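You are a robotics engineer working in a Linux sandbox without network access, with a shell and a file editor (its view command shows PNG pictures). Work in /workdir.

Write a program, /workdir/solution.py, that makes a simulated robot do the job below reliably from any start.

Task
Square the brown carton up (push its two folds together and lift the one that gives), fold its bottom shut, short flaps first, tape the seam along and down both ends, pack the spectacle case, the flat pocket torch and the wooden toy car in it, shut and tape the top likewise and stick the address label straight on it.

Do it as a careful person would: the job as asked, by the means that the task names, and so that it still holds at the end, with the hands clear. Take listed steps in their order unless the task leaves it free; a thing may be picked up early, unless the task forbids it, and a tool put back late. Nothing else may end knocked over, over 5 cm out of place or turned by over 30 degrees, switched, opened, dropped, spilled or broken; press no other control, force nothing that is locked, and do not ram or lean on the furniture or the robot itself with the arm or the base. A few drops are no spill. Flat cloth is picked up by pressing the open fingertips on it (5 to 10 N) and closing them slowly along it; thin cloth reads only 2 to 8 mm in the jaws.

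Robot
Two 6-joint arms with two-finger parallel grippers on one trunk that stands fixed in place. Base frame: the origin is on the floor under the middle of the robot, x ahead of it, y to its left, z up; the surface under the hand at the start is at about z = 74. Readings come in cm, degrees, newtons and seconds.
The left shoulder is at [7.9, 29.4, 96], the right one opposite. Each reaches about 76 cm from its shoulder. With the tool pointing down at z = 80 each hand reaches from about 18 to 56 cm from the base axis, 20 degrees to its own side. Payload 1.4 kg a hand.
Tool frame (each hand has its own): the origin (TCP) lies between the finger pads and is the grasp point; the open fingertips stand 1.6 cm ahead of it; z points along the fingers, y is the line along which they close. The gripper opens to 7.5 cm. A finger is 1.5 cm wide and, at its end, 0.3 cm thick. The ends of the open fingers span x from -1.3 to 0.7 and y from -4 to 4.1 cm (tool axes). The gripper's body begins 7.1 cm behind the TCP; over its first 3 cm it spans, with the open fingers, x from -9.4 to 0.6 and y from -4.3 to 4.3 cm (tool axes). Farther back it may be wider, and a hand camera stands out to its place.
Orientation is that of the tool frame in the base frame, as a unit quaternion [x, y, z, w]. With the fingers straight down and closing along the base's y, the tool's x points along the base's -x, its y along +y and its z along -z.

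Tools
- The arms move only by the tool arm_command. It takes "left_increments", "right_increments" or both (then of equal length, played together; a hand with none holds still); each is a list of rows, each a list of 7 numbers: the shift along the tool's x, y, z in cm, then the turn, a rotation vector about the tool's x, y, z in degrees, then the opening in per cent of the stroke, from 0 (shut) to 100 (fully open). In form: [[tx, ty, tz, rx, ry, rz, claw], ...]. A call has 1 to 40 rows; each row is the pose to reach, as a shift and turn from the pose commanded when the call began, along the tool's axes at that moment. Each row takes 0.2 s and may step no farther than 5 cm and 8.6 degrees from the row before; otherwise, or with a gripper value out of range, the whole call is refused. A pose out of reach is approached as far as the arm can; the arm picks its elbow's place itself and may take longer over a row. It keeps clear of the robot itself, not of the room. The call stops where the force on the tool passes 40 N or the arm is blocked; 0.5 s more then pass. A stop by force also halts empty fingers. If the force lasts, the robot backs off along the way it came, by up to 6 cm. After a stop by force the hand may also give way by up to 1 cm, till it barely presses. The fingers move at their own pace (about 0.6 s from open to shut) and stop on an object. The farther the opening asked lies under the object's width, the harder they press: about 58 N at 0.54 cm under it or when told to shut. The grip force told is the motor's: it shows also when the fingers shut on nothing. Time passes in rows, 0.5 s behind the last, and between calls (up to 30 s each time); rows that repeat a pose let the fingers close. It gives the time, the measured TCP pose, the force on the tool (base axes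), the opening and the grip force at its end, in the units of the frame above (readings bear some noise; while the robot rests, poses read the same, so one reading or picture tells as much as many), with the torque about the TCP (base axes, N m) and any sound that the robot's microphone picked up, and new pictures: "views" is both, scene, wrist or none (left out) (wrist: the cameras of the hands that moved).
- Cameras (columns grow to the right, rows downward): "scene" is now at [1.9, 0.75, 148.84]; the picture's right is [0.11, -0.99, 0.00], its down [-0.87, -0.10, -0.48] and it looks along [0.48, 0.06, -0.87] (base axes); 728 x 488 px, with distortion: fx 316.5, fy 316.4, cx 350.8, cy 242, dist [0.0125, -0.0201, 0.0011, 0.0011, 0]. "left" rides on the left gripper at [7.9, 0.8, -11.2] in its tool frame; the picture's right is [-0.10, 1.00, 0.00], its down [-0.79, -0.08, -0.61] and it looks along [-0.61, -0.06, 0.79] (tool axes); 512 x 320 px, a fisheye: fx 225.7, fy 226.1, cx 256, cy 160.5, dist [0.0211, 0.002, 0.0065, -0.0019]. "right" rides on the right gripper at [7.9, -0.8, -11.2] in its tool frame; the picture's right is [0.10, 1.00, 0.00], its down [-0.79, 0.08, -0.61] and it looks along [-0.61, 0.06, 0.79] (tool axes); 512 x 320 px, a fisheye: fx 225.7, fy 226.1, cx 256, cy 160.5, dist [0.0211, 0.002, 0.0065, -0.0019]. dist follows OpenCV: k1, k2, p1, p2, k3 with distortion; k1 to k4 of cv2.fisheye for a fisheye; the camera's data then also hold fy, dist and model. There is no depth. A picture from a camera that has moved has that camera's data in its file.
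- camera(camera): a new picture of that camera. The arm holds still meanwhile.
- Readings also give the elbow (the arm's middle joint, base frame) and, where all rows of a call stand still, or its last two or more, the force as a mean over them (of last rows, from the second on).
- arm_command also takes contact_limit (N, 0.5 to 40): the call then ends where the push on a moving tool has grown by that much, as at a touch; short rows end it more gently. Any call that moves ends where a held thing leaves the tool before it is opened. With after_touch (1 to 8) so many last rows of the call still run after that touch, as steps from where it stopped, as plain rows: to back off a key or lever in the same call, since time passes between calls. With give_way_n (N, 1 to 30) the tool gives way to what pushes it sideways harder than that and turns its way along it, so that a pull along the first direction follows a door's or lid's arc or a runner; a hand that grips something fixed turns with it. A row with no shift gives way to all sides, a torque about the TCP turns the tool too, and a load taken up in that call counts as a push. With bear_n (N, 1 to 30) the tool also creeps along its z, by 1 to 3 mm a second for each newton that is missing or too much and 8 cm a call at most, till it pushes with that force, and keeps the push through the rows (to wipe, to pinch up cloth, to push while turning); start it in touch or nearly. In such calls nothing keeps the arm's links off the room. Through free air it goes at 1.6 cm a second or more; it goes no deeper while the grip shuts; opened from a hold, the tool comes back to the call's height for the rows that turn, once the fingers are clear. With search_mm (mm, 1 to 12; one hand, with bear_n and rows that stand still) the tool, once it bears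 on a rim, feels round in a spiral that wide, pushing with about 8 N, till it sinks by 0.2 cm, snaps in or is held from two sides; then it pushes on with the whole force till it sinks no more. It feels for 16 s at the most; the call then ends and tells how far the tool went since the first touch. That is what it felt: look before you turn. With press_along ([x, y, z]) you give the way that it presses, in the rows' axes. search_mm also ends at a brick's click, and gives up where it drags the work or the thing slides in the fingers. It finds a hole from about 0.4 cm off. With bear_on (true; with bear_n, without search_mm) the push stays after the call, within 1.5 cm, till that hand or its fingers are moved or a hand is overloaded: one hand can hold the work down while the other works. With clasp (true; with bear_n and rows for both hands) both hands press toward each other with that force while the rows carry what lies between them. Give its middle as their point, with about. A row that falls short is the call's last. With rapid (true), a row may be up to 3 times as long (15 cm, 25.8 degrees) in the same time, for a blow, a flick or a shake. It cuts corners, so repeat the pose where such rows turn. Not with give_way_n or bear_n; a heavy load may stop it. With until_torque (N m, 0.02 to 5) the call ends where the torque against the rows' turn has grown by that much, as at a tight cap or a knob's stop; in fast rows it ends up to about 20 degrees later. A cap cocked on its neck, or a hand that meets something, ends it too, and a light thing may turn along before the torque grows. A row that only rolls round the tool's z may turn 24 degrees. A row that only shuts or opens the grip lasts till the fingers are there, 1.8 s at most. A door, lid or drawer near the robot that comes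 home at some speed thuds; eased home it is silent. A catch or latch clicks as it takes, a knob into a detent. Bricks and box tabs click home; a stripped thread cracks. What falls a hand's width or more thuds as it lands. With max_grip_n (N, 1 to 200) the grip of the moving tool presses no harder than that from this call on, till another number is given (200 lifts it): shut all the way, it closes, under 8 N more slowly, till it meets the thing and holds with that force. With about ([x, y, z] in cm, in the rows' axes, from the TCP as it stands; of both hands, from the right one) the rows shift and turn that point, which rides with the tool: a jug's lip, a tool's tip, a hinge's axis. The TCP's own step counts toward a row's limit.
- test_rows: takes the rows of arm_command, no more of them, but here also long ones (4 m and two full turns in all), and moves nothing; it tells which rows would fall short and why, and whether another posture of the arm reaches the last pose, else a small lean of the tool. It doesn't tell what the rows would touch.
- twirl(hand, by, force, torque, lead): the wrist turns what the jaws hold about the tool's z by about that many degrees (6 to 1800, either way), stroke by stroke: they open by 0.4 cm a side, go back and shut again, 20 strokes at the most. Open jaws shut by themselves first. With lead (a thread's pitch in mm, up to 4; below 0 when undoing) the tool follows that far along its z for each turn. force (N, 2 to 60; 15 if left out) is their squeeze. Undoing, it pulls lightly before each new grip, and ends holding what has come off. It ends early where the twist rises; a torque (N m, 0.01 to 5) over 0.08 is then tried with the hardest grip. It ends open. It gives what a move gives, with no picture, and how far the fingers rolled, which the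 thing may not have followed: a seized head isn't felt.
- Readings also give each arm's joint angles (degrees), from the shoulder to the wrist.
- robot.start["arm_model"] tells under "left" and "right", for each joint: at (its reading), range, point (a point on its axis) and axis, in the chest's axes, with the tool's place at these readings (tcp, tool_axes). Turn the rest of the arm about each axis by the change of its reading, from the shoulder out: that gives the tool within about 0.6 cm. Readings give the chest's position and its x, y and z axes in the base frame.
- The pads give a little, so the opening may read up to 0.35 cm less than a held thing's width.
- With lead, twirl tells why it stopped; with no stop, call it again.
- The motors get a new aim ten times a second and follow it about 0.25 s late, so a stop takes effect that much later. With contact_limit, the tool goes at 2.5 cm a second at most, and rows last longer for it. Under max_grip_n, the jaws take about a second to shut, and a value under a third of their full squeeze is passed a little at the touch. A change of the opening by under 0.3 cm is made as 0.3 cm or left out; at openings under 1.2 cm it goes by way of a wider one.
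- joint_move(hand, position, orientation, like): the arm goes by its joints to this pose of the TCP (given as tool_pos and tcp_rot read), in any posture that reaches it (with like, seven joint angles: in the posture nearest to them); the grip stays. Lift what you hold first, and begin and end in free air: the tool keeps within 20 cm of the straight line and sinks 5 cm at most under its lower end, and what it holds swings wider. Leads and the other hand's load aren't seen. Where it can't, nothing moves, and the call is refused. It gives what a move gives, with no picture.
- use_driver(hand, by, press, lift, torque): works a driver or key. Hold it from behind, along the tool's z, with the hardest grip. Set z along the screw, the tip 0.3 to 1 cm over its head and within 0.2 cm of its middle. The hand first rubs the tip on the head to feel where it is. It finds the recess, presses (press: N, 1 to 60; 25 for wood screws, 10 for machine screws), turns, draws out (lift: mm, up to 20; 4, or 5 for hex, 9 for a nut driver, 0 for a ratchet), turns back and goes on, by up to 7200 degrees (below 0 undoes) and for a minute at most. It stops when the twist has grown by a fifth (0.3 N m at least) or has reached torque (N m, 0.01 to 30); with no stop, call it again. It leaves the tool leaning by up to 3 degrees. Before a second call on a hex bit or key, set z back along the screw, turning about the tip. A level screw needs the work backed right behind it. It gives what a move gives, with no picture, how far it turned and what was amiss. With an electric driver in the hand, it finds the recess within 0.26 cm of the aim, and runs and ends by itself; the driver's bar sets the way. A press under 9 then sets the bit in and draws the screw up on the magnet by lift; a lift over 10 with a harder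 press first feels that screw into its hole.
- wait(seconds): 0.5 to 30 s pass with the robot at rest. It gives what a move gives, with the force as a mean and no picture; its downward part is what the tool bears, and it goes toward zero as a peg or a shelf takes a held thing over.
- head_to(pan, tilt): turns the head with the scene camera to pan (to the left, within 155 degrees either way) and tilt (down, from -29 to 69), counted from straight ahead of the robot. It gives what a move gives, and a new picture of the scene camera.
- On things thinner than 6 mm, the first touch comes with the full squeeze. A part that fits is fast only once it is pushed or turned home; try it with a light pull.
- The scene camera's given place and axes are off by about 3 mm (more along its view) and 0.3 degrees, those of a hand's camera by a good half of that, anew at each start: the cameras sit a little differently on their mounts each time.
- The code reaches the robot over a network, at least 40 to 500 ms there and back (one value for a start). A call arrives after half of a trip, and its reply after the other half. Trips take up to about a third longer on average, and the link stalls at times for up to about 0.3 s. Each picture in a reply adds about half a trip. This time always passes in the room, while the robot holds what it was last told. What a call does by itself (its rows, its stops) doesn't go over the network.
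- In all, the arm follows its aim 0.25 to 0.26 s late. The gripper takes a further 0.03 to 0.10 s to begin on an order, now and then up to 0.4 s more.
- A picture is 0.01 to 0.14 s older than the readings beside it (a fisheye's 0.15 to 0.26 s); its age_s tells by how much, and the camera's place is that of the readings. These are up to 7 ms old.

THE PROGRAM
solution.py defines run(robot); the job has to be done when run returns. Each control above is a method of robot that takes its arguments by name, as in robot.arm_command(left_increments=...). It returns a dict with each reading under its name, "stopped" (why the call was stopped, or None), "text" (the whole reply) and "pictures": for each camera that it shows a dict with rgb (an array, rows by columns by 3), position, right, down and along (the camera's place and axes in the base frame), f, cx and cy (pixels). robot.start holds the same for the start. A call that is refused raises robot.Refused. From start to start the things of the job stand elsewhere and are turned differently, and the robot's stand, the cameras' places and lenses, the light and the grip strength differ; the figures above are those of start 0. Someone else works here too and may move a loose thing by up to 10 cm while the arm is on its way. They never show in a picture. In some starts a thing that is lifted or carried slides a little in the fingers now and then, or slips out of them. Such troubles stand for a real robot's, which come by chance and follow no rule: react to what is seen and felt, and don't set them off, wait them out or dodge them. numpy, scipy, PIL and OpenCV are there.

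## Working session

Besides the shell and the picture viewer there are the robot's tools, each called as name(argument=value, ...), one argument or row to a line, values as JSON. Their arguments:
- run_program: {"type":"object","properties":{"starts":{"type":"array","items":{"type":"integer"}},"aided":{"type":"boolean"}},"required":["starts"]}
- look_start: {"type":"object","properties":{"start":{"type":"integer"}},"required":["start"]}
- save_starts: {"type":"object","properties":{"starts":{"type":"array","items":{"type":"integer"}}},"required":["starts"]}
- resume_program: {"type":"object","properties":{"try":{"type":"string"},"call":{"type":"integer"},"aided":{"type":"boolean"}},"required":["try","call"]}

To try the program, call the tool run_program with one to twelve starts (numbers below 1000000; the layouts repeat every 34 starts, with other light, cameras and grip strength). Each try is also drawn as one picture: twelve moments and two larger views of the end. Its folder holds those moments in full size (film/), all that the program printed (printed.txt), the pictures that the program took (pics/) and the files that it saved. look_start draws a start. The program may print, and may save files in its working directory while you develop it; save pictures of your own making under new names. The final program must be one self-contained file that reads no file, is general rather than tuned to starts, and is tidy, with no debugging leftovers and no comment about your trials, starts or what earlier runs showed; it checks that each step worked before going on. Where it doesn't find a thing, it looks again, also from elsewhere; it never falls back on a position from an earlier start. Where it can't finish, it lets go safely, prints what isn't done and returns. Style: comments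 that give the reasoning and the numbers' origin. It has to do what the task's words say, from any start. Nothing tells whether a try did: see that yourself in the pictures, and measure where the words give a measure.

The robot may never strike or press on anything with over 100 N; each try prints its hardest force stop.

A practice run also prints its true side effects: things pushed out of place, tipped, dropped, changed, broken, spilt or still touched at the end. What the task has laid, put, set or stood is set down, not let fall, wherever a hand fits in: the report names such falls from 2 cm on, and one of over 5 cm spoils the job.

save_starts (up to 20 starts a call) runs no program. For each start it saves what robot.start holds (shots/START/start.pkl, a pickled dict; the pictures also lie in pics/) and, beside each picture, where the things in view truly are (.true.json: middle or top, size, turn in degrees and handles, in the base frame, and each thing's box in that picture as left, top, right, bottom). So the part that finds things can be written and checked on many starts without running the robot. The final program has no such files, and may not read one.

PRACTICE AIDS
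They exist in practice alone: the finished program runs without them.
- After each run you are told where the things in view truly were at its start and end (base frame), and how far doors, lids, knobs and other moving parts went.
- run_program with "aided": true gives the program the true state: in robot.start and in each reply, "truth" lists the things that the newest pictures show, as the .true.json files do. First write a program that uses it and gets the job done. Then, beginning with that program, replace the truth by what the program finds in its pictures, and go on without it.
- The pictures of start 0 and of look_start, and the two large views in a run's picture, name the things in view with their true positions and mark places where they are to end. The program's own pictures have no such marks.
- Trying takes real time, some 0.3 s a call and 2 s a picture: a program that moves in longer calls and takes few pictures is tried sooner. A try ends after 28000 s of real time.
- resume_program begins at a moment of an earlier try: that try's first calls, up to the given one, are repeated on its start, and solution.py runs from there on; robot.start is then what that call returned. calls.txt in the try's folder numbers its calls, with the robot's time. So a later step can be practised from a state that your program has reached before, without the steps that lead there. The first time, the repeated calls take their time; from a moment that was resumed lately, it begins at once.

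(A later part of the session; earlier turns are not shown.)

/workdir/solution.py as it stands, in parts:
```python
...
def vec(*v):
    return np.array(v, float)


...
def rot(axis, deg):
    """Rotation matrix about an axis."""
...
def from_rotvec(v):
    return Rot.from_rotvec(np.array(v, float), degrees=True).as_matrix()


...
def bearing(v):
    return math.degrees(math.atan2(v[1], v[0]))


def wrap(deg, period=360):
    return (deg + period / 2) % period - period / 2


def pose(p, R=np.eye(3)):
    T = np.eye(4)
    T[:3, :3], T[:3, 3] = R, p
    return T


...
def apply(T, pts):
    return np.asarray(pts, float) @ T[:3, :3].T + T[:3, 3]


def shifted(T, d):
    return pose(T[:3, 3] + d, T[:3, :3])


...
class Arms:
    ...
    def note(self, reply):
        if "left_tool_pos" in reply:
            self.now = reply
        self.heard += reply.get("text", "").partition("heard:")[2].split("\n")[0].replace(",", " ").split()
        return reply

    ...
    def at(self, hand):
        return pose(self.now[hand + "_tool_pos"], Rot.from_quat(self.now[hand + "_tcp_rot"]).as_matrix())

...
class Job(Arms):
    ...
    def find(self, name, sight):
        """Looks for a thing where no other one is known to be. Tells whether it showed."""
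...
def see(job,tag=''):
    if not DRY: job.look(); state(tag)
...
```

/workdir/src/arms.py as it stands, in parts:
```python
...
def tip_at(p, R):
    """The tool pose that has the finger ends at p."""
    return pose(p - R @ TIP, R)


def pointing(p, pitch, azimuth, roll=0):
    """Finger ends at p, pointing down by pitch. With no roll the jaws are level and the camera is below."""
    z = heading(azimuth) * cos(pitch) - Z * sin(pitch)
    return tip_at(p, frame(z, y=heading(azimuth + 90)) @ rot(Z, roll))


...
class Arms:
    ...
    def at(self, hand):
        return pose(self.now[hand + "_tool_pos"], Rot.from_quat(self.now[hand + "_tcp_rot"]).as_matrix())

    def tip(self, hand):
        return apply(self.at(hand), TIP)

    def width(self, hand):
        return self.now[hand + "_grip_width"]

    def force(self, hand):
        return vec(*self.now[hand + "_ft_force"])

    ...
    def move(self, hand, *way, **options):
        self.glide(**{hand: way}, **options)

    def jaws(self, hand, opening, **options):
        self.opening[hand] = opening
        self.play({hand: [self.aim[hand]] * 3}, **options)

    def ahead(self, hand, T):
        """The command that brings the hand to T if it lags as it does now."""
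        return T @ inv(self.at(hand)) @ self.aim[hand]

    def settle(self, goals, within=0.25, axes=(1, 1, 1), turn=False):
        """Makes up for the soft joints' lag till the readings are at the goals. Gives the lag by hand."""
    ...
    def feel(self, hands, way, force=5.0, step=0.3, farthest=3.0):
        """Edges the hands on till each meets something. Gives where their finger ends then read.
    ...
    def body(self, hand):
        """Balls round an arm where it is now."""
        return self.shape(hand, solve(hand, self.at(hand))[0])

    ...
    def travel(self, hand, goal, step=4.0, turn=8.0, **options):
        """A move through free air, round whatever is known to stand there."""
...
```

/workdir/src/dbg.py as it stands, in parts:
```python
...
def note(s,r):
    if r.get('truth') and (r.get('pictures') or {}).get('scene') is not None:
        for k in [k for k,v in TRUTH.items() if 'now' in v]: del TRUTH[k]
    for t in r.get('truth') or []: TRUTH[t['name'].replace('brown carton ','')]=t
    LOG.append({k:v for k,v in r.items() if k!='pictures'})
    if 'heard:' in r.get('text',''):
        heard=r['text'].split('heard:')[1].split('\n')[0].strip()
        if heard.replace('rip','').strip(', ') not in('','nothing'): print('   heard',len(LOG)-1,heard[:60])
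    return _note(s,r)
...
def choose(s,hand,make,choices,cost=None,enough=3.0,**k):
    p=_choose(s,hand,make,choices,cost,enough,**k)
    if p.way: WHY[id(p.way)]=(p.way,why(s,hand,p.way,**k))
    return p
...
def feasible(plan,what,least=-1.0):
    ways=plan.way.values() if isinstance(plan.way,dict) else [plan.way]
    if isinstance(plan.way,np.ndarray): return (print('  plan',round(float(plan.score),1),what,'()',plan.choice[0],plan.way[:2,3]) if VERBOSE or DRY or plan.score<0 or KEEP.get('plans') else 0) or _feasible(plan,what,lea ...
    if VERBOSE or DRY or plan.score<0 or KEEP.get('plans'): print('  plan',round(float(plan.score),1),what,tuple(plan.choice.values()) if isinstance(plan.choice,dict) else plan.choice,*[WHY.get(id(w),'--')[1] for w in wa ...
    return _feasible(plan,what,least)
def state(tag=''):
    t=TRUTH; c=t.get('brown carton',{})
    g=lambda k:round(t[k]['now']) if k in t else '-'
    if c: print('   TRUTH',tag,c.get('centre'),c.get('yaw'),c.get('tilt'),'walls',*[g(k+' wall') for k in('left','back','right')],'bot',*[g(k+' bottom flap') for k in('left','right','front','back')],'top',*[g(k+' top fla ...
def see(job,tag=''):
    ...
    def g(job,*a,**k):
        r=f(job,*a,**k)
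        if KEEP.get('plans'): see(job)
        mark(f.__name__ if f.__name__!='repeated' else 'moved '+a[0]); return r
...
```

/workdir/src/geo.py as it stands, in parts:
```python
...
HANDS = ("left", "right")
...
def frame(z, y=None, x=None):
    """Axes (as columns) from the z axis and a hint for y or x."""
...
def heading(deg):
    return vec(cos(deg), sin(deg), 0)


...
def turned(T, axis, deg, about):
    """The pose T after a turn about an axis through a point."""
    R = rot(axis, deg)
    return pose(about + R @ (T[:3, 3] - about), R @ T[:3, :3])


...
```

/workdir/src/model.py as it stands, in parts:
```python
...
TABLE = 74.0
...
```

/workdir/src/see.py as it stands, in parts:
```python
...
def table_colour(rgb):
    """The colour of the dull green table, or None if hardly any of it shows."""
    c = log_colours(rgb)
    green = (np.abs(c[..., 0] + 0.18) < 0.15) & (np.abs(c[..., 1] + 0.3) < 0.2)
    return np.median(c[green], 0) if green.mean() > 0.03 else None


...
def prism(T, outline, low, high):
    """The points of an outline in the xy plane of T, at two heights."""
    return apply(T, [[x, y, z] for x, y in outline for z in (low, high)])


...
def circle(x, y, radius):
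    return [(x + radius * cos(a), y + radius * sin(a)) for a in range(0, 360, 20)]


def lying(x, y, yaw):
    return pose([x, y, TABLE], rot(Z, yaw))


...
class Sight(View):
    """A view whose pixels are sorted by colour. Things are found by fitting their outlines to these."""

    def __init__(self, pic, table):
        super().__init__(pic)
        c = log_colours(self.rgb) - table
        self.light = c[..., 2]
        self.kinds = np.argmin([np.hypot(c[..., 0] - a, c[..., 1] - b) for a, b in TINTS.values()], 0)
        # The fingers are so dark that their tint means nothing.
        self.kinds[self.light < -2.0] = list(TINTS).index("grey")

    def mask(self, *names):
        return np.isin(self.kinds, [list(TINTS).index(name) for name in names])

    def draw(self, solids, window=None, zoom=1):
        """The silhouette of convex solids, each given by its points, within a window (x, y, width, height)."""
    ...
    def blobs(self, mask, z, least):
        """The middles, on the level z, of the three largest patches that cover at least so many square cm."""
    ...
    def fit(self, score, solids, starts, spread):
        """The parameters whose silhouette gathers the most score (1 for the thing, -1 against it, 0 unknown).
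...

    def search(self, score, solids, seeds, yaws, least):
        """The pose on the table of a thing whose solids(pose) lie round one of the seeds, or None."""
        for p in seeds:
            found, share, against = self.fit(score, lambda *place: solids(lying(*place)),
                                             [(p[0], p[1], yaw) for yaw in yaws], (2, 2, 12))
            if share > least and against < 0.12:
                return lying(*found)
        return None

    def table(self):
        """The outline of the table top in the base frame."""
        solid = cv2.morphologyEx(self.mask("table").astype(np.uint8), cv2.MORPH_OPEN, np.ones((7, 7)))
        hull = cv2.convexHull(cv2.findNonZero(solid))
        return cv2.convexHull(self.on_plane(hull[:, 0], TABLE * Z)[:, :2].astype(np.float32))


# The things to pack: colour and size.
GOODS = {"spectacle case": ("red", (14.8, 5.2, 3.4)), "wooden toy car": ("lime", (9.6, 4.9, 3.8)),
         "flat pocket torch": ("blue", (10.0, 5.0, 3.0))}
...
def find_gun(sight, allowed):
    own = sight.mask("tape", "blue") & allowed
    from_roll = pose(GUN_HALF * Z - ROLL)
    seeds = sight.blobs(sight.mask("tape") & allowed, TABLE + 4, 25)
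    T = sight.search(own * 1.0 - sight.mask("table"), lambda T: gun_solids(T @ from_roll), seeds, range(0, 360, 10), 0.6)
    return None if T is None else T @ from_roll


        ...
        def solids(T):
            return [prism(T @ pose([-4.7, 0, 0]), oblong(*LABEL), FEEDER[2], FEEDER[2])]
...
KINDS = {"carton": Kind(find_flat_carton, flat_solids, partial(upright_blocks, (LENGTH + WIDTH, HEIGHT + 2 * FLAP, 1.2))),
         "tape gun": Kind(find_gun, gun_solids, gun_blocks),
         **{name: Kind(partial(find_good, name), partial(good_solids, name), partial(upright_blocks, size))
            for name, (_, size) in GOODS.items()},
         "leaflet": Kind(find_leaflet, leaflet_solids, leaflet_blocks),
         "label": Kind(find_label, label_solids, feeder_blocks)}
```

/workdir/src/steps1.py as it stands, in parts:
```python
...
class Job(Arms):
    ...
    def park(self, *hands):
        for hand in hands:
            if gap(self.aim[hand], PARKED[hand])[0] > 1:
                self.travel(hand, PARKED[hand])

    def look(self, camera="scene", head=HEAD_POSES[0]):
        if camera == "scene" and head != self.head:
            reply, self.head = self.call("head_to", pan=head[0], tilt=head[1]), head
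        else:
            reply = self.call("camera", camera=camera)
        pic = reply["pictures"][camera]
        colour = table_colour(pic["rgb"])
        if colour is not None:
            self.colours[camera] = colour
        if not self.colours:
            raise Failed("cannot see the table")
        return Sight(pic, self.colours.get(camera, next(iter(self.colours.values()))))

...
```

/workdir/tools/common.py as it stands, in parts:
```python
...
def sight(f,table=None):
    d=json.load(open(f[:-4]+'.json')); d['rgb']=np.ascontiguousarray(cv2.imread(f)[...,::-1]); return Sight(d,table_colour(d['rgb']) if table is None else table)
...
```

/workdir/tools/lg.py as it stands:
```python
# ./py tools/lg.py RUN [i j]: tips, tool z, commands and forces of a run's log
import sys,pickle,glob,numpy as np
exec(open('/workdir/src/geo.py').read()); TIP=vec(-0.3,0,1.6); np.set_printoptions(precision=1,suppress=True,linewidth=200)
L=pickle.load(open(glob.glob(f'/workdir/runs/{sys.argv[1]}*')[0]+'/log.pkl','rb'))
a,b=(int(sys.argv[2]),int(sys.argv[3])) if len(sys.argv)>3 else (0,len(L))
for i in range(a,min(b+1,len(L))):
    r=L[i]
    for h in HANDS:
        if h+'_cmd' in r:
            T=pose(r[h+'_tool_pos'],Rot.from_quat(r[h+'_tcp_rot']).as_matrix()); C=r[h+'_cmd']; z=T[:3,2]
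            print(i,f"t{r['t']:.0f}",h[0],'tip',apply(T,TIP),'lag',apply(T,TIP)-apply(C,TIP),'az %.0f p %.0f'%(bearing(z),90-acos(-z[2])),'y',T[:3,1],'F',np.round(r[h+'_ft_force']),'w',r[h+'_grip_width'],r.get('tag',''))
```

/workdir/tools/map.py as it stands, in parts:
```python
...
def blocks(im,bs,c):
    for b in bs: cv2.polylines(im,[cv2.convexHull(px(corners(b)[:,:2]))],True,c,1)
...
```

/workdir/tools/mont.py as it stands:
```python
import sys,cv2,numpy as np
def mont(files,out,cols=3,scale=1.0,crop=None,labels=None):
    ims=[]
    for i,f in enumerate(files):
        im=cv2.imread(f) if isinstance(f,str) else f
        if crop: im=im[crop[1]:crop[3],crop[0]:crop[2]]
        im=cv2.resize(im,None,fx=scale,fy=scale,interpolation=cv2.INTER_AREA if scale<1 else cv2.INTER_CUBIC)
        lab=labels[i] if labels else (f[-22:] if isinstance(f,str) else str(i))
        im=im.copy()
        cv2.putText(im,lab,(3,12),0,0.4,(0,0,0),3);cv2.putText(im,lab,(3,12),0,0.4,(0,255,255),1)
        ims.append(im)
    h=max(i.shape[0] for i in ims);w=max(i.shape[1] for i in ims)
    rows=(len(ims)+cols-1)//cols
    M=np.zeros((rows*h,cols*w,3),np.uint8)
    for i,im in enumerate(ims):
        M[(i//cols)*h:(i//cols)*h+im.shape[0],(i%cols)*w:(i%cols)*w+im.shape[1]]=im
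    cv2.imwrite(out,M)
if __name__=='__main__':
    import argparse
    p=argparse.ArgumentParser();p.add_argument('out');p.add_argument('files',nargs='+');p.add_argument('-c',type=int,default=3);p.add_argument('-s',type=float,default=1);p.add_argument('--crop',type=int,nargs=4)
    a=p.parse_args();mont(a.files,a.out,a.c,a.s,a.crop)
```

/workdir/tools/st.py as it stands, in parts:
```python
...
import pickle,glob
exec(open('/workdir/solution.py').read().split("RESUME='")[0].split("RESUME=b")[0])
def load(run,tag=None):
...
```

```bash
cd /workdir && ./py tools/lg.py 066_start3 23 37 | cut -c1-150; ls runs | tr '\n' ' ' | tail -c 700; grep -l 'stand the carton' runs/*/printed.txt | while read f; do echo $f $(grep 'stand the carton' $f); done; ./py tools/lg.py 066_start14 89 95 | cut -c1-150
```

```text
24 t49 r tip [  9.5 -54.3 102.2] lag [ 0.1  0.  -0.1] az -82 p 80 y [ 1.   0.1 -0. ] F [ 0. -0. -0.] w 0.0 
25 t53 l tip [ 30.3 -25.1  84.4] lag [-0.1 -0.1  0.1] az -72 p 24 y [0.8 0.  0.6] F [1. 0. 2.] w 7.49 
27 t56 l tip [ 38.9 -25.   88.4] lag [-0.1  0.1 -0.6] az -71 p 25 y [0.8 0.  0.6] F [-1.  2. -1.] w 7.49 
28 t58 l tip [ 38.8 -25.1  88.6] lag [-0.2 -0.  -0.4] az -72 p 25 y [0.8 0.  0.6] F [ 2. -2. -1.] w 0.0 
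29 t60 l tip [ 38.9 -25.1  88.7] lag [-0.1 -0.  -0.3] az -72 p 25 y [0.8 0.  0.6] F [ 1. -0. -1.] w 7.49 
30 t61 l tip [ 30.3 -25.1  84. ] lag [-0.1 -0.  -0.3] az -72 p 25 y [ 0.8 -0.   0.6] F [ 2. -1. -1.] w 7.49 
31 t62 l tip [ 30.2 -25.   84. ] lag [-0.2 -0.  -0.4] az -72 p 25 y [ 0.8 -0.   0.6] F [ 1. -2. -1.] w 7.49 
33 t65 l tip [ 36.3 -28.8  85.8] lag [-0.3 -0.1  0.2] az -58 p 4 y [0.2 0.  1. ] F [-1.  2.  3.] w 7.49 
35 t67 l tip [ 42.6 -28.1  85.7] lag [-0.1  0.2 -0.4] az -56 p 3 y [ 0.1 -0.   1. ] F [-1.  1. -1.] w 7.49 
36 t69 l tip [ 42.5 -28.2  85.8] lag [-0.1  0.1 -0.3] az -56 p 3 y [ 0.1 -0.   1. ] F [ 1. -1. -0.] w 0.26 
37 t76 l tip [ 52.6 -17.6  98.1] lag [ 0.4 -0.4  0.8] az -57 p 28 y [0.8 0.5 0. ] F [ 4. -3.  6.] w 0.26 stand_up
rt0 040_start0 040_start1 040_start2 040_start3 041_start10 041_start11 041_start12 041_start13 041_start14 041_start15 041_start4 041_start5 041_start6 041_start7 041_start8 041_start9 042_start16 042_start17 042_start18 042_start19 042_start20 042_start21 042_start22 042_start23 042_start24 043_start25 043_start26 043_start27 043_start28 043_start29 043_start30 043_start31 043_start32 043_start33 044_start0 044_start3 045_start3 046_start3 047_start3 048_start3 049_start3 050_start3 051_start3 052_start3 053_start3 054_start3 055_start3 056_start3 057_start3 058_start3 059_start3 060_start3 061_start3 062_start3 063_start3 064_start3 065_start3 066_start0 066_start14 066_start3 066_start8 runs/057_start3/printed.txt plan 1.6 stand the carton up (15, 3, -60, -1) l own@0=2.2 plan 1.6 stand the carton up (15, 3, -60, -1) l own@0=2.0 plan 1.8 stand the carton up (5, 3, -60, -1) l q3=-76@0=2.2 plan 1.8 stand the carton up (5, 3, -60, -1) l q3=-76@0=2.2
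runs/058_start3/printed.txt plan 1.9 stand the carton up (5, 0, -60, -1) l reach@0=2.1 plan 1.8 stand the carton up (5, 3, -60, -1) l reach@0=3.1 plan 1.8 stand the carton up (5, 3, -60, -1) l reach@0=3.1 plan 1.8 stand the carton up (5, 3, -60, -1) l reach@0=3.2
runs/059_start3/printed.txt plan 1.4 stand the carton up (25, 3, -60, -1) l work3/ball15@1=3.3 plan 1.4 stand the carton up (25, 3, -60, -1) l own@0=2.6 plan 1.4 stand the carton up (25, 3, -60, -1) l own@0=2.6 plan 1.4 stand the carton up (25, 3, -60, -1) l work3/ball15@1=3.3
runs/064_start3/printed.txt plan 1.4 stand the carton up (25, 3, -60, -1) l own@0=2.1
90 t174 r tip [  9.4 -54.3 102. ] lag [-0.   0.1 -0.4] az -81 p 80 y [1.  0.1 0. ] F [ 0. -2.  2.] w 0.0 
91 t180 l tip [ 33.5 -27.2  85.1] lag [ 0.2 -0.1  0.5] az -66 p 12 y [ 0.4 -0.   0.9] F [0. 1. 0.] w 7.51 
93 t182 l tip [ 39.9 -27.5  86.9] lag [-0.   0.  -0.1] az -66 p 12 y [ 0.4 -0.   0.9] F [-0. -0. -1.] w 7.51 
94 t184 l tip [ 40.  -27.7  87.5] lag [ 0.1 -0.2  0.5] az -66 p 11 y [ 0.4 -0.   0.9] F [-0.  0.  0.] w 0.29 
95 t191 l tip [ 52.3 -14.   98.1] lag [ 0.3 -0.1  0.9] az -61 p 28 y [ 0.8  0.5 -0.1] F [ 1. -0.  6.] w 0.25 stand_up
```

```bash
cd /workdir && ./py tools/lg.py 066_start14 143 172 | cut -c1-150; ls runs/066_start14/pics | grep png | tr '\n' ' '; ls runs/066_start14/film; sed -n 143,172p runs/066_start14/calls.txt | tr '\n' ';'
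```

```text
144 t334 r tip [ 47.6 -27.9 102.8] lag [-0.2  0.  -0.2] az -30 p 50 y [-0.8 -0.5 -0.3] F [-0. -1.  0.] w 0.0 
145 t338 r tip [ 47.3 -28.2  91.6] lag [ 0.7 -0.2  1.1] az -31 p 50 y [-0.8 -0.6 -0.3] F [-1. -0.  6.] w 0.0 hold_short_flaps
146 t340 l tip [ 46.5 -13.3  97.6] lag [-0.1 -0.2  0.5] az -56 p -1 y [0.7 0.5 0.5] F [1. 1. 3.] w 0.27 
147 t342 r tip [ 47.9 -27.8 102.8] lag [ 0.1  0.2 -0.2] az -29 p 50 y [-0.8 -0.5 -0.3] F [-0.  0. -2.] w 0.0 
148 t348 r tip [  9.4 -54.3 102.2] lag [-0.1  0.  -0.1] az -84 p 80 y [ 1.   0.1 -0. ] F [-0.  1. -1.] w 0.0 
149 t352 l tip [ 44.3 -14.8  93.8] lag [-0.  -0.1  0.4] az -56 p -1 y [0.2 0.1 1. ] F [-1.  2.  4.] w 0.25 
151 t365 l tip [ 46.3 -13.4  97.4] lag [0.5 0.2 1. ] az -55 p -2 y [0.6 0.4 0.7] F [-0.  0.  0.] w 0.25 
152 t366 l tip [ 46.1 -13.6  96.9] lag [0.3 0.1 0.5] az -55 p -1 y [0.6 0.4 0.7] F [-1.  2.  0.] w 2.95 
153 t368 l tip [42.5 -8.7 96.1] lag [ 0.1  0.  -0.3] az -55 p 0 y [0.6 0.4 0.7] F [ 1. -0. -1.] w 2.95 finish_long_flap
155 t370 l tip [ 32.2 -18.3  98. ] lag [ 0.  -0.   0.4] az -46 p -0 y [0.7 0.7 0.3] F [0. 2. 1.] w 5.45 
156 t372 l tip [ 35.9 -22.1  97.7] lag [0.  0.1 0.4] az -46 p -0 y [0.7 0.7 0.3] F [-1.  3.  1.] w 5.45 
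157 t374 l tip [ 35.9 -22.3  97.9] lag [ 0.  -0.   0.6] az -46 p -0 y [0.7 0.7 0.3] F [-0. -0.  0.] w 0.25 
158 t379 l tip [ 41.7 -16.8  93.7] lag [0.3 0.2 0.3] az -45 p -0 y [ 0.2  0.2 -1. ] F [-0. -0.  2.] w 0.25 
160 t392 l tip [ 40.  -18.2  96.5] lag [-0.1  0.1  0.1] az -47 p -0 y [ 0.5  0.5 -0.7] F [-1.  1.  0.] w 0.25 
161 t394 l tip [ 40.1 -18.1  96.5] lag [-0.   0.1  0.1] az -46 p -0 y [ 0.5  0.5 -0.7] F [-0.  0. -2.] w 2.95 
162 t395 l tip [ 36.  -14.   96.2] lag [ 0.1 -0.1 -0.2] az -46 p 0 y [ 0.5  0.5 -0.7] F [ 2. -1. -1.] w 2.95 finish_long_flap
163 t398 l tip [ 43.2 -15.6 100.2] lag [ 0.1 -0.1  0.2] az -46 p 35 y [ 0.7  0.7 -0. ] F [-2.  1. -0.] w 7.51 
164 t399 l tip [ 43.1 -15.4  99.8] lag [ 0.1 -0.1  0.1] az -46 p 35 y [ 0.7  0.7 -0. ] F [ 2. -2.  1.] w 7.51 
165 t403 l tip [ 43.4 -14.1  91.1] lag [ 3.7 -2.8  4.9] az -42 p 38 y [0.7 0.7 0.1] F [-5.  4. 19.] w 7.51 
166 t405 l tip [ 43.6 -13.8  91. ] lag [ 3.5 -1.9  4.2] az -42 p 37 y [0.7 0.7 0.1] F [-3.  4. 15.] w 2.86 shut_end
167 t408 r tip [ 44.  -67.8  79.4] lag [-0.3  0.1 -0.1] az 21 p 70 y [ 0.3 -0.9 -0. ] F [-2.  4.  0.] w 7.51 
169 t414 l tip [  9.5  54.6 102.3] lag [ 0.   0.2 -0. ] az 83 p 80 y [-1.   0.1  0. ] F [-1.  0.  0.] w 3.1 
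170 t417 r tip [  9.6 -54.6 102.3] lag [ 0.2 -0.2 -0.1] az -80 p 80 y [1.  0.1 0. ] F [ 0. -2.  1.] w 7.51 
172 t421 r tip [ 47.1 -67.4  79.6] lag [-0.2  0.2  0.1] az 20 p 70 y [ 0.3 -0.9  0. ] F [-2.  4. -0.] w 7.51 
000_left.png 000_right.png 000_scene.png 004_scene.png 008_scene.png 031_scene.png 035_scene.png 037_right.png 040_right.png 055_scene.png 080_scene.png 084_scene.png 088_scene.png 109_scene.png 113_scene.png 118_scene.png 119_scene.png 120_scene.png 135_scene.png 145_scene.png 151_scene.png 155_scene.png 157_scene.png 163_scene.png 171_scene.png 184_scene.png 199_right.png 203_scene.png 205_right.png 212_scene.png 251_scene.png 252_scene.png 253_scene.png 254_scene.png 255_scene.png 256_scene.png 257_scene.png 00_0s.png
01_48s.png
02_88s.png
03_120s.png
04_180s.png
05_234s.png
06_310s.png
07_368s.png
08_429s.png
09_503s.png
10_535s.png
11_542s.png
143 328.3 s camera;144 334.4 s arm_command;145 337.7 s arm_command;146 340.1 s arm_command;147 342.2 s arm_command;148 348.5 s arm_command;149 352.1 s arm_command;150 362.8 s wait;151 365.1 s arm_command;152 366.5 s arm_command;153 368.0 s arm_command;154 368.1 s camera;155 370.4 s arm_command;156 371.9 s arm_command;157 373.5 s arm_command;158 379.2 s arm_command;159 389.9 s wait;160 392.1 s arm_command;161 393.5 s arm_command;162 395.0 s arm_command;163 398.2 s arm_command;164 399.0 s arm_command;165 403.3 s arm_command;166 404.9 s arm_command;167 408.0 s arm_command;168 408.1 s camera;169 414.3 s arm_command;170 417.4 s arm_command;171 417.5 s camera;172 421.0 s arm_command;
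```

```bash
cd /workdir && P=runs/066_start14/pics; ./py tools/mont.py view/a.png $P/199_right.png $P/205_right.png -c 2 -s 1; ./py tools/mont.py view/b.png $P/171_scene.png $P/184_scene.png $P/203_scene.png $P/212_scene.png -c 2 -s 1.6 --crop 200 80 560 330
```

```text
(no output)
```

View /workdir/view/a.png

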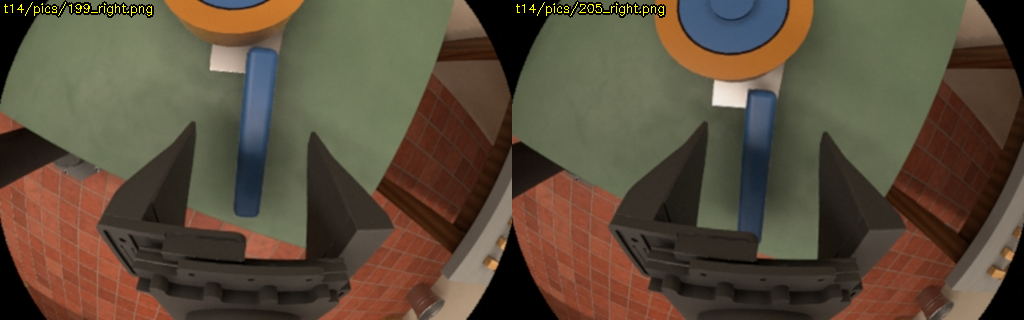

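View /workdir/view/b.png

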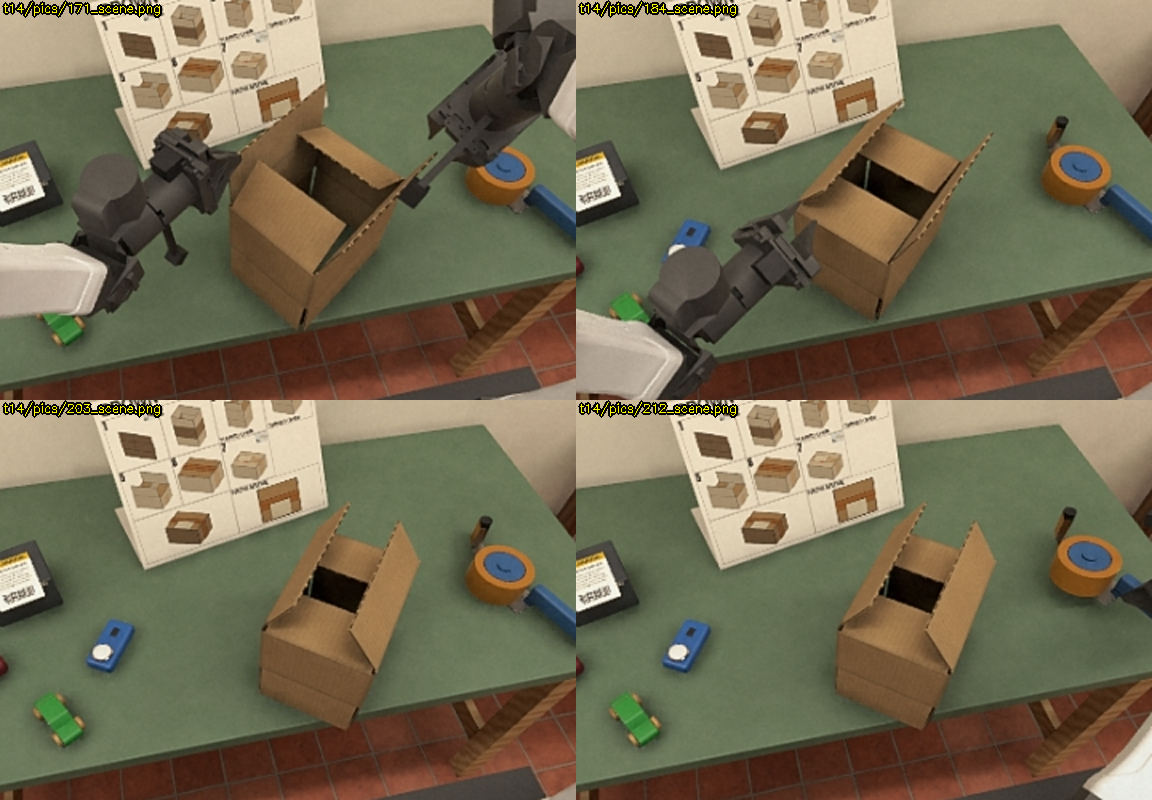

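```bash
cd /workdir && cat > tools/tr.py <<'E'
# ./py tools/tr.py RUN [i j]: carton truth at each scene picture
import sys,pickle,glob
L=pickle.load(open(glob.glob(f'/workdir/runs/{sys.argv[1]}*')[0]+'/log.pkl','rb'))
a,b=(int(sys.argv[2]),int(sys.argv[3])) if len(sys.argv)>3 else (0,len(L))
for i in range(a,min(b+1,len(L))):
    t={x['name'].replace('brown carton ',''):x for x in L[i].get('truth') or []}
    c=t.get('brown carton'); g=lambda k:round(t[k]['now']) if k in t else '-'
    if len(sys.argv)>4:
        for n in sys.argv[4:]:
            for k,x in t.items():
                if n in k: print(i,k,x.get('centre'),x.get('yaw'),x.get('tilt'))
    elif c and 'left_cmd' not in L[i] and 'right_cmd' not in L[i]: print(i,c.get('centre'),c.get('yaw'),c.get('tilt'),'walls',*[g(k+' wall') for k in('left','back','right')],'bot',*[g(k+' bottom flap') for k in('left','right','front','back')],'top',*[g(k+' top flap') for k in('left','right','front','back')],L[i].get('tag',''))
E
./py tools/tr.py 066_start14 95 180; ./py tools/tr.py 066_start14 0 180 'tape gun' | awk '{k=$5" "$6" "$8; if(k!=p)print; p=k}'; ./py tools/lg.py 066_start14 29 41 | cut -c1-150
```

```text
96 [36.1, -18.8, 88.7] -52.0 98 walls 49 131 49 bot 0 0 0 -5 top -1 0 1 0 
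97 [36.0, -18.8, 88.7] -52.0 98 walls 49 131 49 bot 0 0 0 -5 top -1 0 1 0 
98 [36.0, -18.8, 88.7] -52.0 97 walls 49 131 49 bot 0 0 0 -5 top -1 0 1 0 
103 [46.4, -31.3, 89.2] -53.0 96 walls 131 49 131 bot 0 0 -7 -5 top -1 0 1 1 
110 [39.8, -28.1, 87.1] -54.0 90 walls 86 94 86 bot 0 0 -1 -1 top - 0 1 1 set_square
115 [39.5, -28.2, 87.6] -54.0 89 walls 85 95 85 bot 0 53 -1 -4 top - 0 1 1 
119 [39.9, -28.4, 87.1] -54.0 90 walls 84 96 84 bot 0 30 -1 -3 top - 0 0 1 
122 [40.2, -28.1, 87.1] -56.0 90 walls 88 92 88 bot 0 110 -1 -3 top - 0 0 1 
124 [40.2, -28.2, 87.1] -56.0 90 walls 88 92 88 bot 0 65 -1 -3 top - 0 0 1 
128 [41.1, -27.6, 87.2] -57.0 90 walls 86 94 86 bot 0 65 -3 -3 top - 0 0 1 
130 [39.0, -26.8, 87.1] -56.0 90 walls 86 94 86 bot 0 65 -3 -3 top - 0 0 1 
133 [38.7, -26.5, 87.1] -55.0 90 walls 93 87 93 bot 81 65 -3 -4 top -1 - 0 1 
135 [38.7, -26.4, 87.2] -55.0 90 walls 87 93 87 bot 42 65 -3 -3 top -1 0 0 1 
143 [38.4, -26.8, 87.2] -54.0 90 walls 86 94 86 bot 42 65 -18 -4 top -1 0 0 1 
150 [41.9, -26.0, 87.4] -45.0 89 walls 88 92 88 bot 88 89 -18 69 top -1 0 0 1 
154 [41.2, -26.2, 87.1] -46.0 90 walls 88 92 88 bot 83 88 -18 38 top -1 - 1 0 
159 [39.6, -27.8, 90.8] -48.0 101 walls 91 89 91 bot 88 89 72 31 top -1 - 1 -2 
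168 [37.0, -31.0, 87.1] -48.0 90 walls 90 90 90 bot 86 86 39 21 top -1 - - -11 
171 [39.3, -32.3, 87.1] -38.0 90 walls - - - bot - - 38 - top - - - - 
173 [39.3, -32.3, 87.1] -38.0 90 walls - - 90 bot - 85 38 - top - 0 2 - 
180 [39.3, -32.3, 87.1] -38.0 90 walls - - 90 bot - 85 38 - top - 0 2 - 
5 blue tape gun [56.9, -50.7, 76.9] -4.0 0
35 blue tape gun [56.9, -50.8, 76.9] -3.0 0
36 blue tape gun [55.5, -50.7, 80.6] -4.0 4
37 blue tape gun [49.1, -65.0, 79.3] 19.0 6
38 blue tape gun [50.2, -64.9, 77.3] 20.0 4
39 blue tape gun [50.8, -64.5, 77.0] 20.0 2
40 blue tape gun [50.8, -64.6, 76.9] 19.0 0
178 blue tape gun [50.8, -64.4, 76.9] 18.0 1
179 blue tape gun [49.9, -64.3, 80.6] 18.0 4
29 t64 r tip [ 52.  -51.8  80. ] lag [-0.1 -0.1  0.1] az -5 p 60 y [ 0.1  1.  -0. ] F [-2.  1.  1.] w 7.49 
31 t65 r tip [ 49.  -51.7  79.8] lag [-0.1 -0.  -0.1] az -4 p 60 y [ 0.1  1.  -0. ] F [ 3. -1. -2.] w 7.49 
33 t67 r tip [ 48.4 -51.6  79.8] lag [-0.2  0.  -0.1] az -4 p 60 y [0.1 1.  0. ] F [ 2. -0.  0.] w 7.49 
34 t68 r tip [ 48.7 -51.8  75.7] lag [0.  0.  0.2] az -4 p 60 y [ 0.1  1.  -0. ] F [ 0.  0. -0.] w 7.49 
35 t70 r tip [ 48.7 -51.6  75.5] lag [0.1 0.2 0. ] az -4 p 59 y [0.1 1.  0. ] F [-3.  1. -0.] w 2.2 
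36 t71 r tip [ 47.3 -51.3  80. ] lag [-1.3  0.5 -1. ] az -4 p 63 y [0.1 1.  0. ] F [ 0.  0. -6.] w 2.18 
37 t73 r tip [ 42.3 -68.5  79.5] lag [-1.2 -0.3 -0.4] az 19 p 63 y [-0.3  0.9 -0. ] F [-4.  6. -5.] w 2.18 
38 t75 r tip [ 43.5 -68.4  76.9] lag [-0.1 -0.2  0.3] az 19 p 60 y [-0.3  0.9 -0. ] F [ 0. -2.  0.] w 2.18 
39 t76 r tip [ 44.  -67.9  76. ] lag [0.3 0.  1. ] az 21 p 58 y [-0.3  0.9  0. ] F [-2. -0. 10.] w 2.18 
40 t78 r tip [ 43.6 -67.8  75. ] lag [-0.1  0.2  0.1] az 21 p 59 y [-0.3  0.9  0. ] F [ 1. -1. -0.] w 7.51 
41 t79 r tip [ 43.7 -67.8  80.2] lag [-0.   0.1 -0.3] az 21 p 59 y [-0.3  0.9  0. ] F [ 0. -1. -1.] w 7.51 moved tape gun
```

```bash
cd /workdir && cat runs/066_start14/pics/199_right.json; ls runs/066_start14/pics | grep -v png | head -5; cat tools/common.py | head -40; for d in runs/04[4-9]* runs/05* runs/06*; do n=$(ls $d/pics 2>/dev/null | grep -E '(left|right).png' | grep -v ^000 | wc -l); [ $n -gt 0 ] && echo -n "$(basename $d):$n "; done
```

```text
{"position": [46.89, -65.98, 94.29], "right": [0.4307, -0.9021, 0.0288], "down": [-0.8612, -0.4013, 0.3116], "along": [-0.2696, -0.159, -0.9498], "f": 225.7, "cx": 256.0, "cy": 160.5, "fy": 226.1, "dist": [0.0211, 0.002, 0.0065, -0.0019], "model": "fisheye", "age_s": 0.215}000_left.json
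000_right.json
000_scene.json
004_scene.json
008_scene.json
import sys,json,glob,pickle
sys.path.insert(0,'/workdir/tools')
exec(open('/workdir/src/geo.py').read())
exec(open('/workdir/src/model.py').read())
from mont import mont
np.set_printoptions(precision=2,suppress=True,linewidth=170)
def load(f):
    d=json.load(open(f[:-4]+'.json')); d['rgb']=cv2.imread(f)[...,::-1]; return View(d)
def grid(im,o,ppc,every=2):
    im=im.copy()
    for k in range(-60,60,every):
        x=int(round((k-o[0])*ppc)); y=int(round((o[1]-k)*ppc))
        if 0<=x<im.shape[1]: cv2.line(im,(x,0),(x,8),(255,255,0),1); cv2.putText(im,str(k),(x-6,20),0,.35,(255,255,0),1)
        if 0<=y<im.shape[0]: cv2.line(im,(0,y),(8,y),(255,255,0),1); cv2.putText(im,str(k),(10,y+4),0,.35,(255,255,0),1)
    for i in range(-60,60,every):
        for j in range(-60,60,every):
            cv2.circle(im,(int(round((i-o[0])*ppc)),int(round((o[1]-j)*ppc))),1,(255,255,0),-1)
    return im
def cs(a): return np.cos(np.radians(a))
def sn(a): return np.sin(np.radians(a))
def tip(p,R): return pose(p-R@TIP,R)
exec(open('/workdir/src/arms.py').read())
import itertools
class Fake(Arms):
    def __init__(s):
        s.opening={h:0 for h in HANDS}; s.load={h:np.zeros((0,4)) for h in HANDS}; s.blocks={}; s.random=np.random.default_rng(0)
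exec(open('/workdir/src/see.py').read())
def sight(f,table=None):
    d=json.load(open(f[:-4]+'.json')); d['rgb']=np.ascontiguousarray(cv2.imread(f)[...,::-1]); return Sight(d,table_colour(d['rgb']) if table is None else table)
def outline(S,solids,im,col=(255,0,255)):
    cs,_=cv2.findContours(S.draw(solids,None,im.shape[0]//S.rgb.shape[0]),cv2.RETR_LIST,cv2.CHAIN_APPROX_NONE); cv2.drawContours(im,cs,-1,col,1)
044_start0:2 044_start3:1 056_start3:1 057_start3:1 059_start3:1 063_start3:1 064_start3:5 065_start3:2 066_start0:2 066_start14:4 066_start8:1 
```

```bash
cd /workdir && cat > tools/wrist.py <<'E'
import sys,glob,pickle,json,time
exec(open('/workdir/solution.py').read().split("RESUME='")[0].split("RESUME=b")[0])
NM={'tape gun':'blue tape gun'}
outs=[]
for d in sorted(sum([glob.glob(f'/workdir/runs/{a}*') for a in sys.argv[1:]],[])):
    L=pickle.load(open(d+'/log.pkl','rb'))
    for f in sorted(glob.glob(d+'/pics/*_[rl]*.png')):
        if '000_' in f: continue
        h='right' if 'right' in f else 'left'; pic=json.load(open(f[:-4]+'.json')); pic['rgb']=np.ascontiguousarray(cv2.imread(f)[...,::-1])
        best=None
        for i,r in enumerate(L):
            if h+'_tool_pos' in r:
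                T=pose(r[h+'_tool_pos'],Rot.from_quat(r[h+'_tcp_rot']).as_matrix())
                e=np.linalg.norm(apply(T,[7.9,-0.8 if h=='right' else .8,-11.2])-pic['position'])
                if e<.6 and r.get('truth') and (best is None or e<best[0]-.01): best=(e,i,T,r['truth'])
        if best is None: continue
        _,i,T,truth=best
        t=min([t for t in truth if any(k in t['name'] for k in['tape gun',*GOODS])],key=lambda t:np.linalg.norm(vec(*t['centre'])-T[:3,3]),default=None)
        if t is None: continue
        name=[k for k in KINDS if k in t['name']][0]; line=f"{d[-11:]} {f[-13:-4]} {name[:9]:9}"
        col=table_colour(pic['rgb'])
        if col is None: continue
        for pivot in(None,T[:3,3]):
            S=Sight(pic,col,pivot); t0=time.time()
            G=KINDS[name].find(S,S.draw([prism(lying(*t['centre'][:2],0),circle(0,0,32),0,0)])>0)
            if G is None: line+='   none              '; continue
            c=apply(G,[-14.15,5,0]) if name=='tape gun' else G[:3,3]
            e=(c-t['centre'])@rot(Z,t['yaw']); line+='  %5.1f %5.1f %4.0f (%.1fs)'%(e[0],e[1],wrap(bearing(G[:3,0])-t['yaw'],180),time.time()-t0)
        print(line)
E
python3 - <<'E'
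import re
p='/workdir/src/see.py'; s=open(p).read()
s=s.replace('''    def __init__(self, pic, table):
        super().__init__(pic)
''','''    def __init__(self, pic, table, tcp=None):
        super().__init__(pic)
        self.tcp = tcp  # of the hand that carries the camera
''')
s=s.replace('''        """The pose on the table of a thing whose solids(pose) lie round one of the seeds, or None."""
        for p in seeds:
            found, share, against = self.fit(score, lambda *place: solids(lying(*place)),
                                             [(p[0], p[1], yaw) for yaw in yaws], (2, 2, 12))
            if share > least and against < 0.12:
                return lying(*found)
        return None
''','''        """The pose on the table of a thing whose solids(pose) lie round one of the seeds, or None.

        A hand is tilted by some degrees against its reading. To its camera the table then seems tilted, which would
        misplace a thing by 3 cm if it were not fitted too.
        """
        def seen(x, y, yaw, *tilt):
            T = lying(x, y, yaw)
            return solids(pose(self.tcp, from_rotvec([*tilt, 0])) @ shifted(T, -self.tcp) if tilt else T)

        count = 3 if self.tcp is None else 5
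        for p in seeds:
            found, share, against = self.fit(score, seen, [(p[0], p[1], yaw, 0, 0)[:count] for yaw in yaws], (2, 2, 12, 3, 3)[:count])
            if share > least and against < 0.12:
                return lying(*found[:3])
        return None
''')
open(p,'w').write(s)
E
./build e40; ./py tools/wrist.py 044 056 057 059 063 064 065 066
```

```text
/044_start0 /007_left wooden to    0.9   0.7    5 (0.0s)    0.9   1.5    5 (0.1s)
/044_start0 020_right tape gun     0.1  -1.7    3 (0.1s)   -1.2  -1.5    4 (0.1s)
/044_start3 047_right tape gun    -0.1   0.9    4 (0.1s)   -0.2   1.0    4 (0.1s)
/056_start3 141_right tape gun     0.5   1.2    4 (0.1s)    0.4   1.2    4 (0.1s)
/057_start3 145_right tape gun     0.5   1.2    3 (0.1s)    0.5   1.2    3 (0.1s)
/059_start3 146_right tape gun     0.6   1.2    4 (0.1s)    0.4   1.4    3 (0.1s)
/063_start3 146_right tape gun     0.5   1.2    3 (0.1s)    0.4   1.4    3 (0.1s)
/064_start3 146_right tape gun     0.6   1.2    4 (0.1s)    0.4   1.4    3 (0.1s)
/064_start3 /218_left spectacle   -0.1  -0.1    0 (0.0s)    0.7   0.1   -0 (0.1s)
/064_start3 231_right spectacle    0.4  -0.3    3 (0.0s)    1.0  -0.8    3 (0.1s)
/064_start3 248_right spectacle   -0.9  -0.7    1 (0.0s)   -1.0  -0.7    1 (0.0s)
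/064_start3 251_right wooden to   -0.5  -0.5    5 (0.0s)   -0.1  -1.0    5 (0.1s)
/065_start3 257_right wooden to   -0.5  -0.5    4 (0.0s)   -0.0  -0.6    4 (0.1s)
/065_start3 267_right wooden to   -0.4  -0.5    4 (0.0s)   -0.0  -0.3    4 (0.1s)
/066_start0 /007_left wooden to    0.8   0.8    5 (0.0s)    0.6   1.5    4 (0.1s)
/066_start0 020_right tape gun     0.1  -1.6    4 (0.1s)   -1.2  -1.6    4 (0.1s)
066_start14 037_right tape gun    -2.0   0.3   -0 (0.1s)   -1.4   0.6    1 (0.1s)
066_start14 040_right tape gun    -2.5   0.2   -0 (0.1s)   -0.7   0.8    2 (0.1s)
066_start14 199_right tape gun    none                 none              
066_start14 205_right tape gun     0.9   1.1    0 (0.1s)    0.7   1.2    0 (0.1s)
/066_start8 007_right flat pock   -1.3  -1.5    0 (0.0s)   -0.7  -1.2   -0 (0.1s)
```

```bash
cd /workdir && python3 - <<'E'
p='/workdir/src/see.py'; s=open(p).read()
s=s.replace("def search(self, score, solids, seeds, yaws, least):","def search(self, score, solids, seeds, yaws, least, long=False):")
s=s.replace('''To its camera the table then seems tilted, which would
        misplace a thing by 3 cm if it were not fitted too.''','''To its camera the table then seems tilted, which would
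        misplace a long thing by 3 cm if it were not fitted too.''')
s=s.replace("count = 3 if self.tcp is None else 5","count = 5 if long and self.fisheye else 3")
s=s.replace("seeds, range(0, 360, 10), 0.6)\n","seeds, range(0, 360, 10), 0.6, True)\n")
s=s.replace("seeds = sight.blobs(sight.mask(\"tape\") & allowed, TABLE + 4, 25)","seeds = sight.blobs(sight.mask(\"tape\") & allowed, TABLE + 4, 15)")
open(p,'w').write(s)
p='/workdir/src/steps1.py'; s=open(p).read()
s=s.replace("return Sight(pic, self.colours.get(camera, next(iter(self.colours.values()))))","colour = self.colours.get(camera, next(iter(self.colours.values())))\n        return Sight(pic, colour, self.at(camera)[:3, 3] if camera in HANDS else None)")
open(p,'w').write(s)
E
cat > src/e42.py <<'E'
def label_grip(flip, slant=0, pitch=0):
    return tip_at(vec(-3.7, 0, 0), rot(Y, pitch) @ frame(heading(slant), y=flip * Z))
def lab(job,tag,cams=('scene',)):
    for c in cams: job.look(c)
    t=TRUTH.get('address label'); f=TRUTH.get('label feeder'); print(tag,{k:v for k,v in t.items() if k not in('name','box')},f['centre'],'tip',job.tip('left'),'F',job.force('left').round(),job.width('left'))
def main(job):
    job.search(*KINDS); L=job.places['label']; print(L[:3,3],bearing(L[:3,0])); lab(job,'start')
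    flat=job.places['carton']; goal=pose(flat[:3,3]+vec(0,4,1.3),rot(Z,-57))
    def over(flip,slant,up): return turned(goal,goal[:3,1],32,apply(goal,[-3.7,0,0]))@label_grip(flip,slant)+pose(up*Z,np.zeros((3,3)))*(np.arange(4)<3)[:,None]
    def way(flip,slant,pitch):
        T=L@label_grip(flip,slant,pitch); return [shifted(T,-4*L[:3,0]),T,shifted(T,6*Z),over(flip,slant,9),over(flip,slant,0.5)]
    KEEP['plans']=1
    plan=feasible(job.choose('left',way,[(1,-1),(0,-15,15),(0,5,10)],cost=lambda f,s,p:.05*abs(s)+.05*p,opening=[4,4,0,0,0],skip=['label','carton']),'take the label')
    flip,slant,_=plan.choice
    job.opening['left']=4; job.travel('left',plan.way[0]); job.settle({'left':plan.way[0]},turn=True); lab(job,'before',('left','scene'))
    job.move('left',job.ahead('left',shifted(plan.way[1],.3*Z)),step=1); lab(job,'at',('left','scene'))
    job.jaws('left',0); lab(job,'shut',('left','scene'))
    T=job.aim['left']
    for up,on in((1.5,0),(3.5,.5),(7,1)):
        job.move('left',shifted(T,up*Z+on*L[:3,0]),step=.6); lab(job,'up%g'%up,('left','scene'))
    job.blocks['label']=job.blocks['label'][:1]
    job.travel('left',over(flip,slant,11),step=3,turn=6); lab(job,'over',('left','scene'))
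    for up in(7,4,2,.5):
        job.move('left',over(flip,slant,up),step=.6); lab(job,'down%g'%up,('left','scene'))
    p=apply(goal,[2,0,0]); 
    pl=feasible(job.choose('right',lambda pitch,az,roll:[pointing(p+u*Z,pitch,az,roll) for u in(5,0)],[(50,60,70),range(0,150,20),(0,90,-90,180)],opening=0,skip=['carton'],mates=[job.body('left')]*2),'press')
    job.opening['right']=0; job.travel('right',pl.way[0]); job.move('right',shifted(pl.way[1],1*Z)); print(job.feel(['right'],-Z)); lab(job,'pressed',('right','left','scene'))
    job.jaws('left',1.2); lab(job,'opened',('left','scene'))
    for i in range(2):
        job.move('left',shifted(job.aim['left'],-2.5*goal[:3,0]+.3*Z),step=.6); lab(job,'back',('left','scene'))
    job.move('left',shifted(job.aim['left'],5*Z-3*goal[:3,0])); job.park('left'); lab(job,'gone',('right','scene'))
    job.move('right',shifted(job.aim['right'],-7*goal[:3,0]),step=1); job.move('right',shifted(job.aim['right'],6*Z)); lab(job,'wiped',('right','scene'))
    job.park('right'); lab(job,'end')
E
./build e42; ./py tools/dry.py -v 3 2>&1 | tail -5; ./py - <<'E'
import pickle,numpy as np
F=pickle.load(open('/workdir/view/found.pkl','rb'))
print(' | '.join('%d: %.0f %.0f %.0f'%(n,F[n]['address label'][0,3],F[n]['address label'][1,3],np.degrees(np.arctan2(F[n]['address label'][1,0],F[n]['address label'][0,0]))) for n in range(34)))
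E
```

```text
    for n,o in zip(ns,p.imap(one,ns)):
               ~~~^^^^^^^^^^^^^^^^^^^
    raise value
TypeError: 'NoneType' object is not subscriptable
0: 56 13 0 | 1: 67 8 26 | 2: 53 5 -4 | 3: 66 8 -0 | 4: 58 6 -28 | 5: 73 9 -2 | 6: 59 -6 -5 | 7: 68 10 27 | 8: 71 8 0 | 9: 60 12 7 | 10: 69 15 6 | 11: 72 15 22 | 12: 63 6 13 | 13: 66 3 -0 | 14: 68 26 17 | 15: 66 -6 18 | 16: 75 -6 1 | 17: 53 26 -37 | 18: 75 9 -30 | 19: 63 18 -22 | 20: 68 22 8 | 21: 56 21 -5 | 22: 60 -12 27 | 23: 63 -3 -14 | 24: 72 8 0 | 25: 59 4 -18 | 26: 66 -4 -6 | 27: 67 1 -12 | 28: 52 8 11 | 29: 64 16 26 | 30: 57 8 -0 | 31: 53 15 -20 | 32: 75 1 9 | 33: 59 9 2
```

```bash
cd /workdir && sed -i "s/^    for c in cams: job.look(c)/    if DRY: return\n    for c in cams: job.look(c)/" src/e42.py && ./build e42 && ./py tools/dry.py -v 3 0 2>&1 | tail -12
```

```text
TypeError: 'NoneType' object is not subscriptable
"""

The above exception was the direct cause of the following exception:

Traceback (most recent call last):
  File "/workdir/tools/dry.py", line 51, in <module>
    for n,o in zip(ns,p.imap(one,ns)):
               ~~~^^^^^^^^^^^^^^^^^^^
TypeError: 'NoneType' object is not subscriptable
```

```bash
cd /workdir && sed -i "s/job.search(\*KINDS); L=/job.search(*KINDS); job.bench=choose_bench(job); L=/" src/e42.py && ./build e42 && ./py tools/dry.py -v 3 0 2>&1 | tail -12
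```

```text
3: t70 calls 35 cpu 1 bench 46 -23 -57 moves 0
   [66.4  8.4 81.5] -0.023476209638924144
   plan 1.2 take the label (1, 0, 10) l flat pocket torch@0=1.7
   plan 3.0 press (50, 40, 0) r mate@1=3.6
   {'right': array([ 48. , -22.4,  73.3])}
0: t70 calls 35 cpu 0 bench 46 -23 -57 moves 0
   [56.3 12.9 81.5] 0.07901124991552326
   plan -0.1 take the label (1, 0, 10) l q3=-86@0=0.4
   plan 3.0 press (50, 40, 0) r mate@1=3.6
   {'right': array([ 38.2, -17.5,  73.3])}
```

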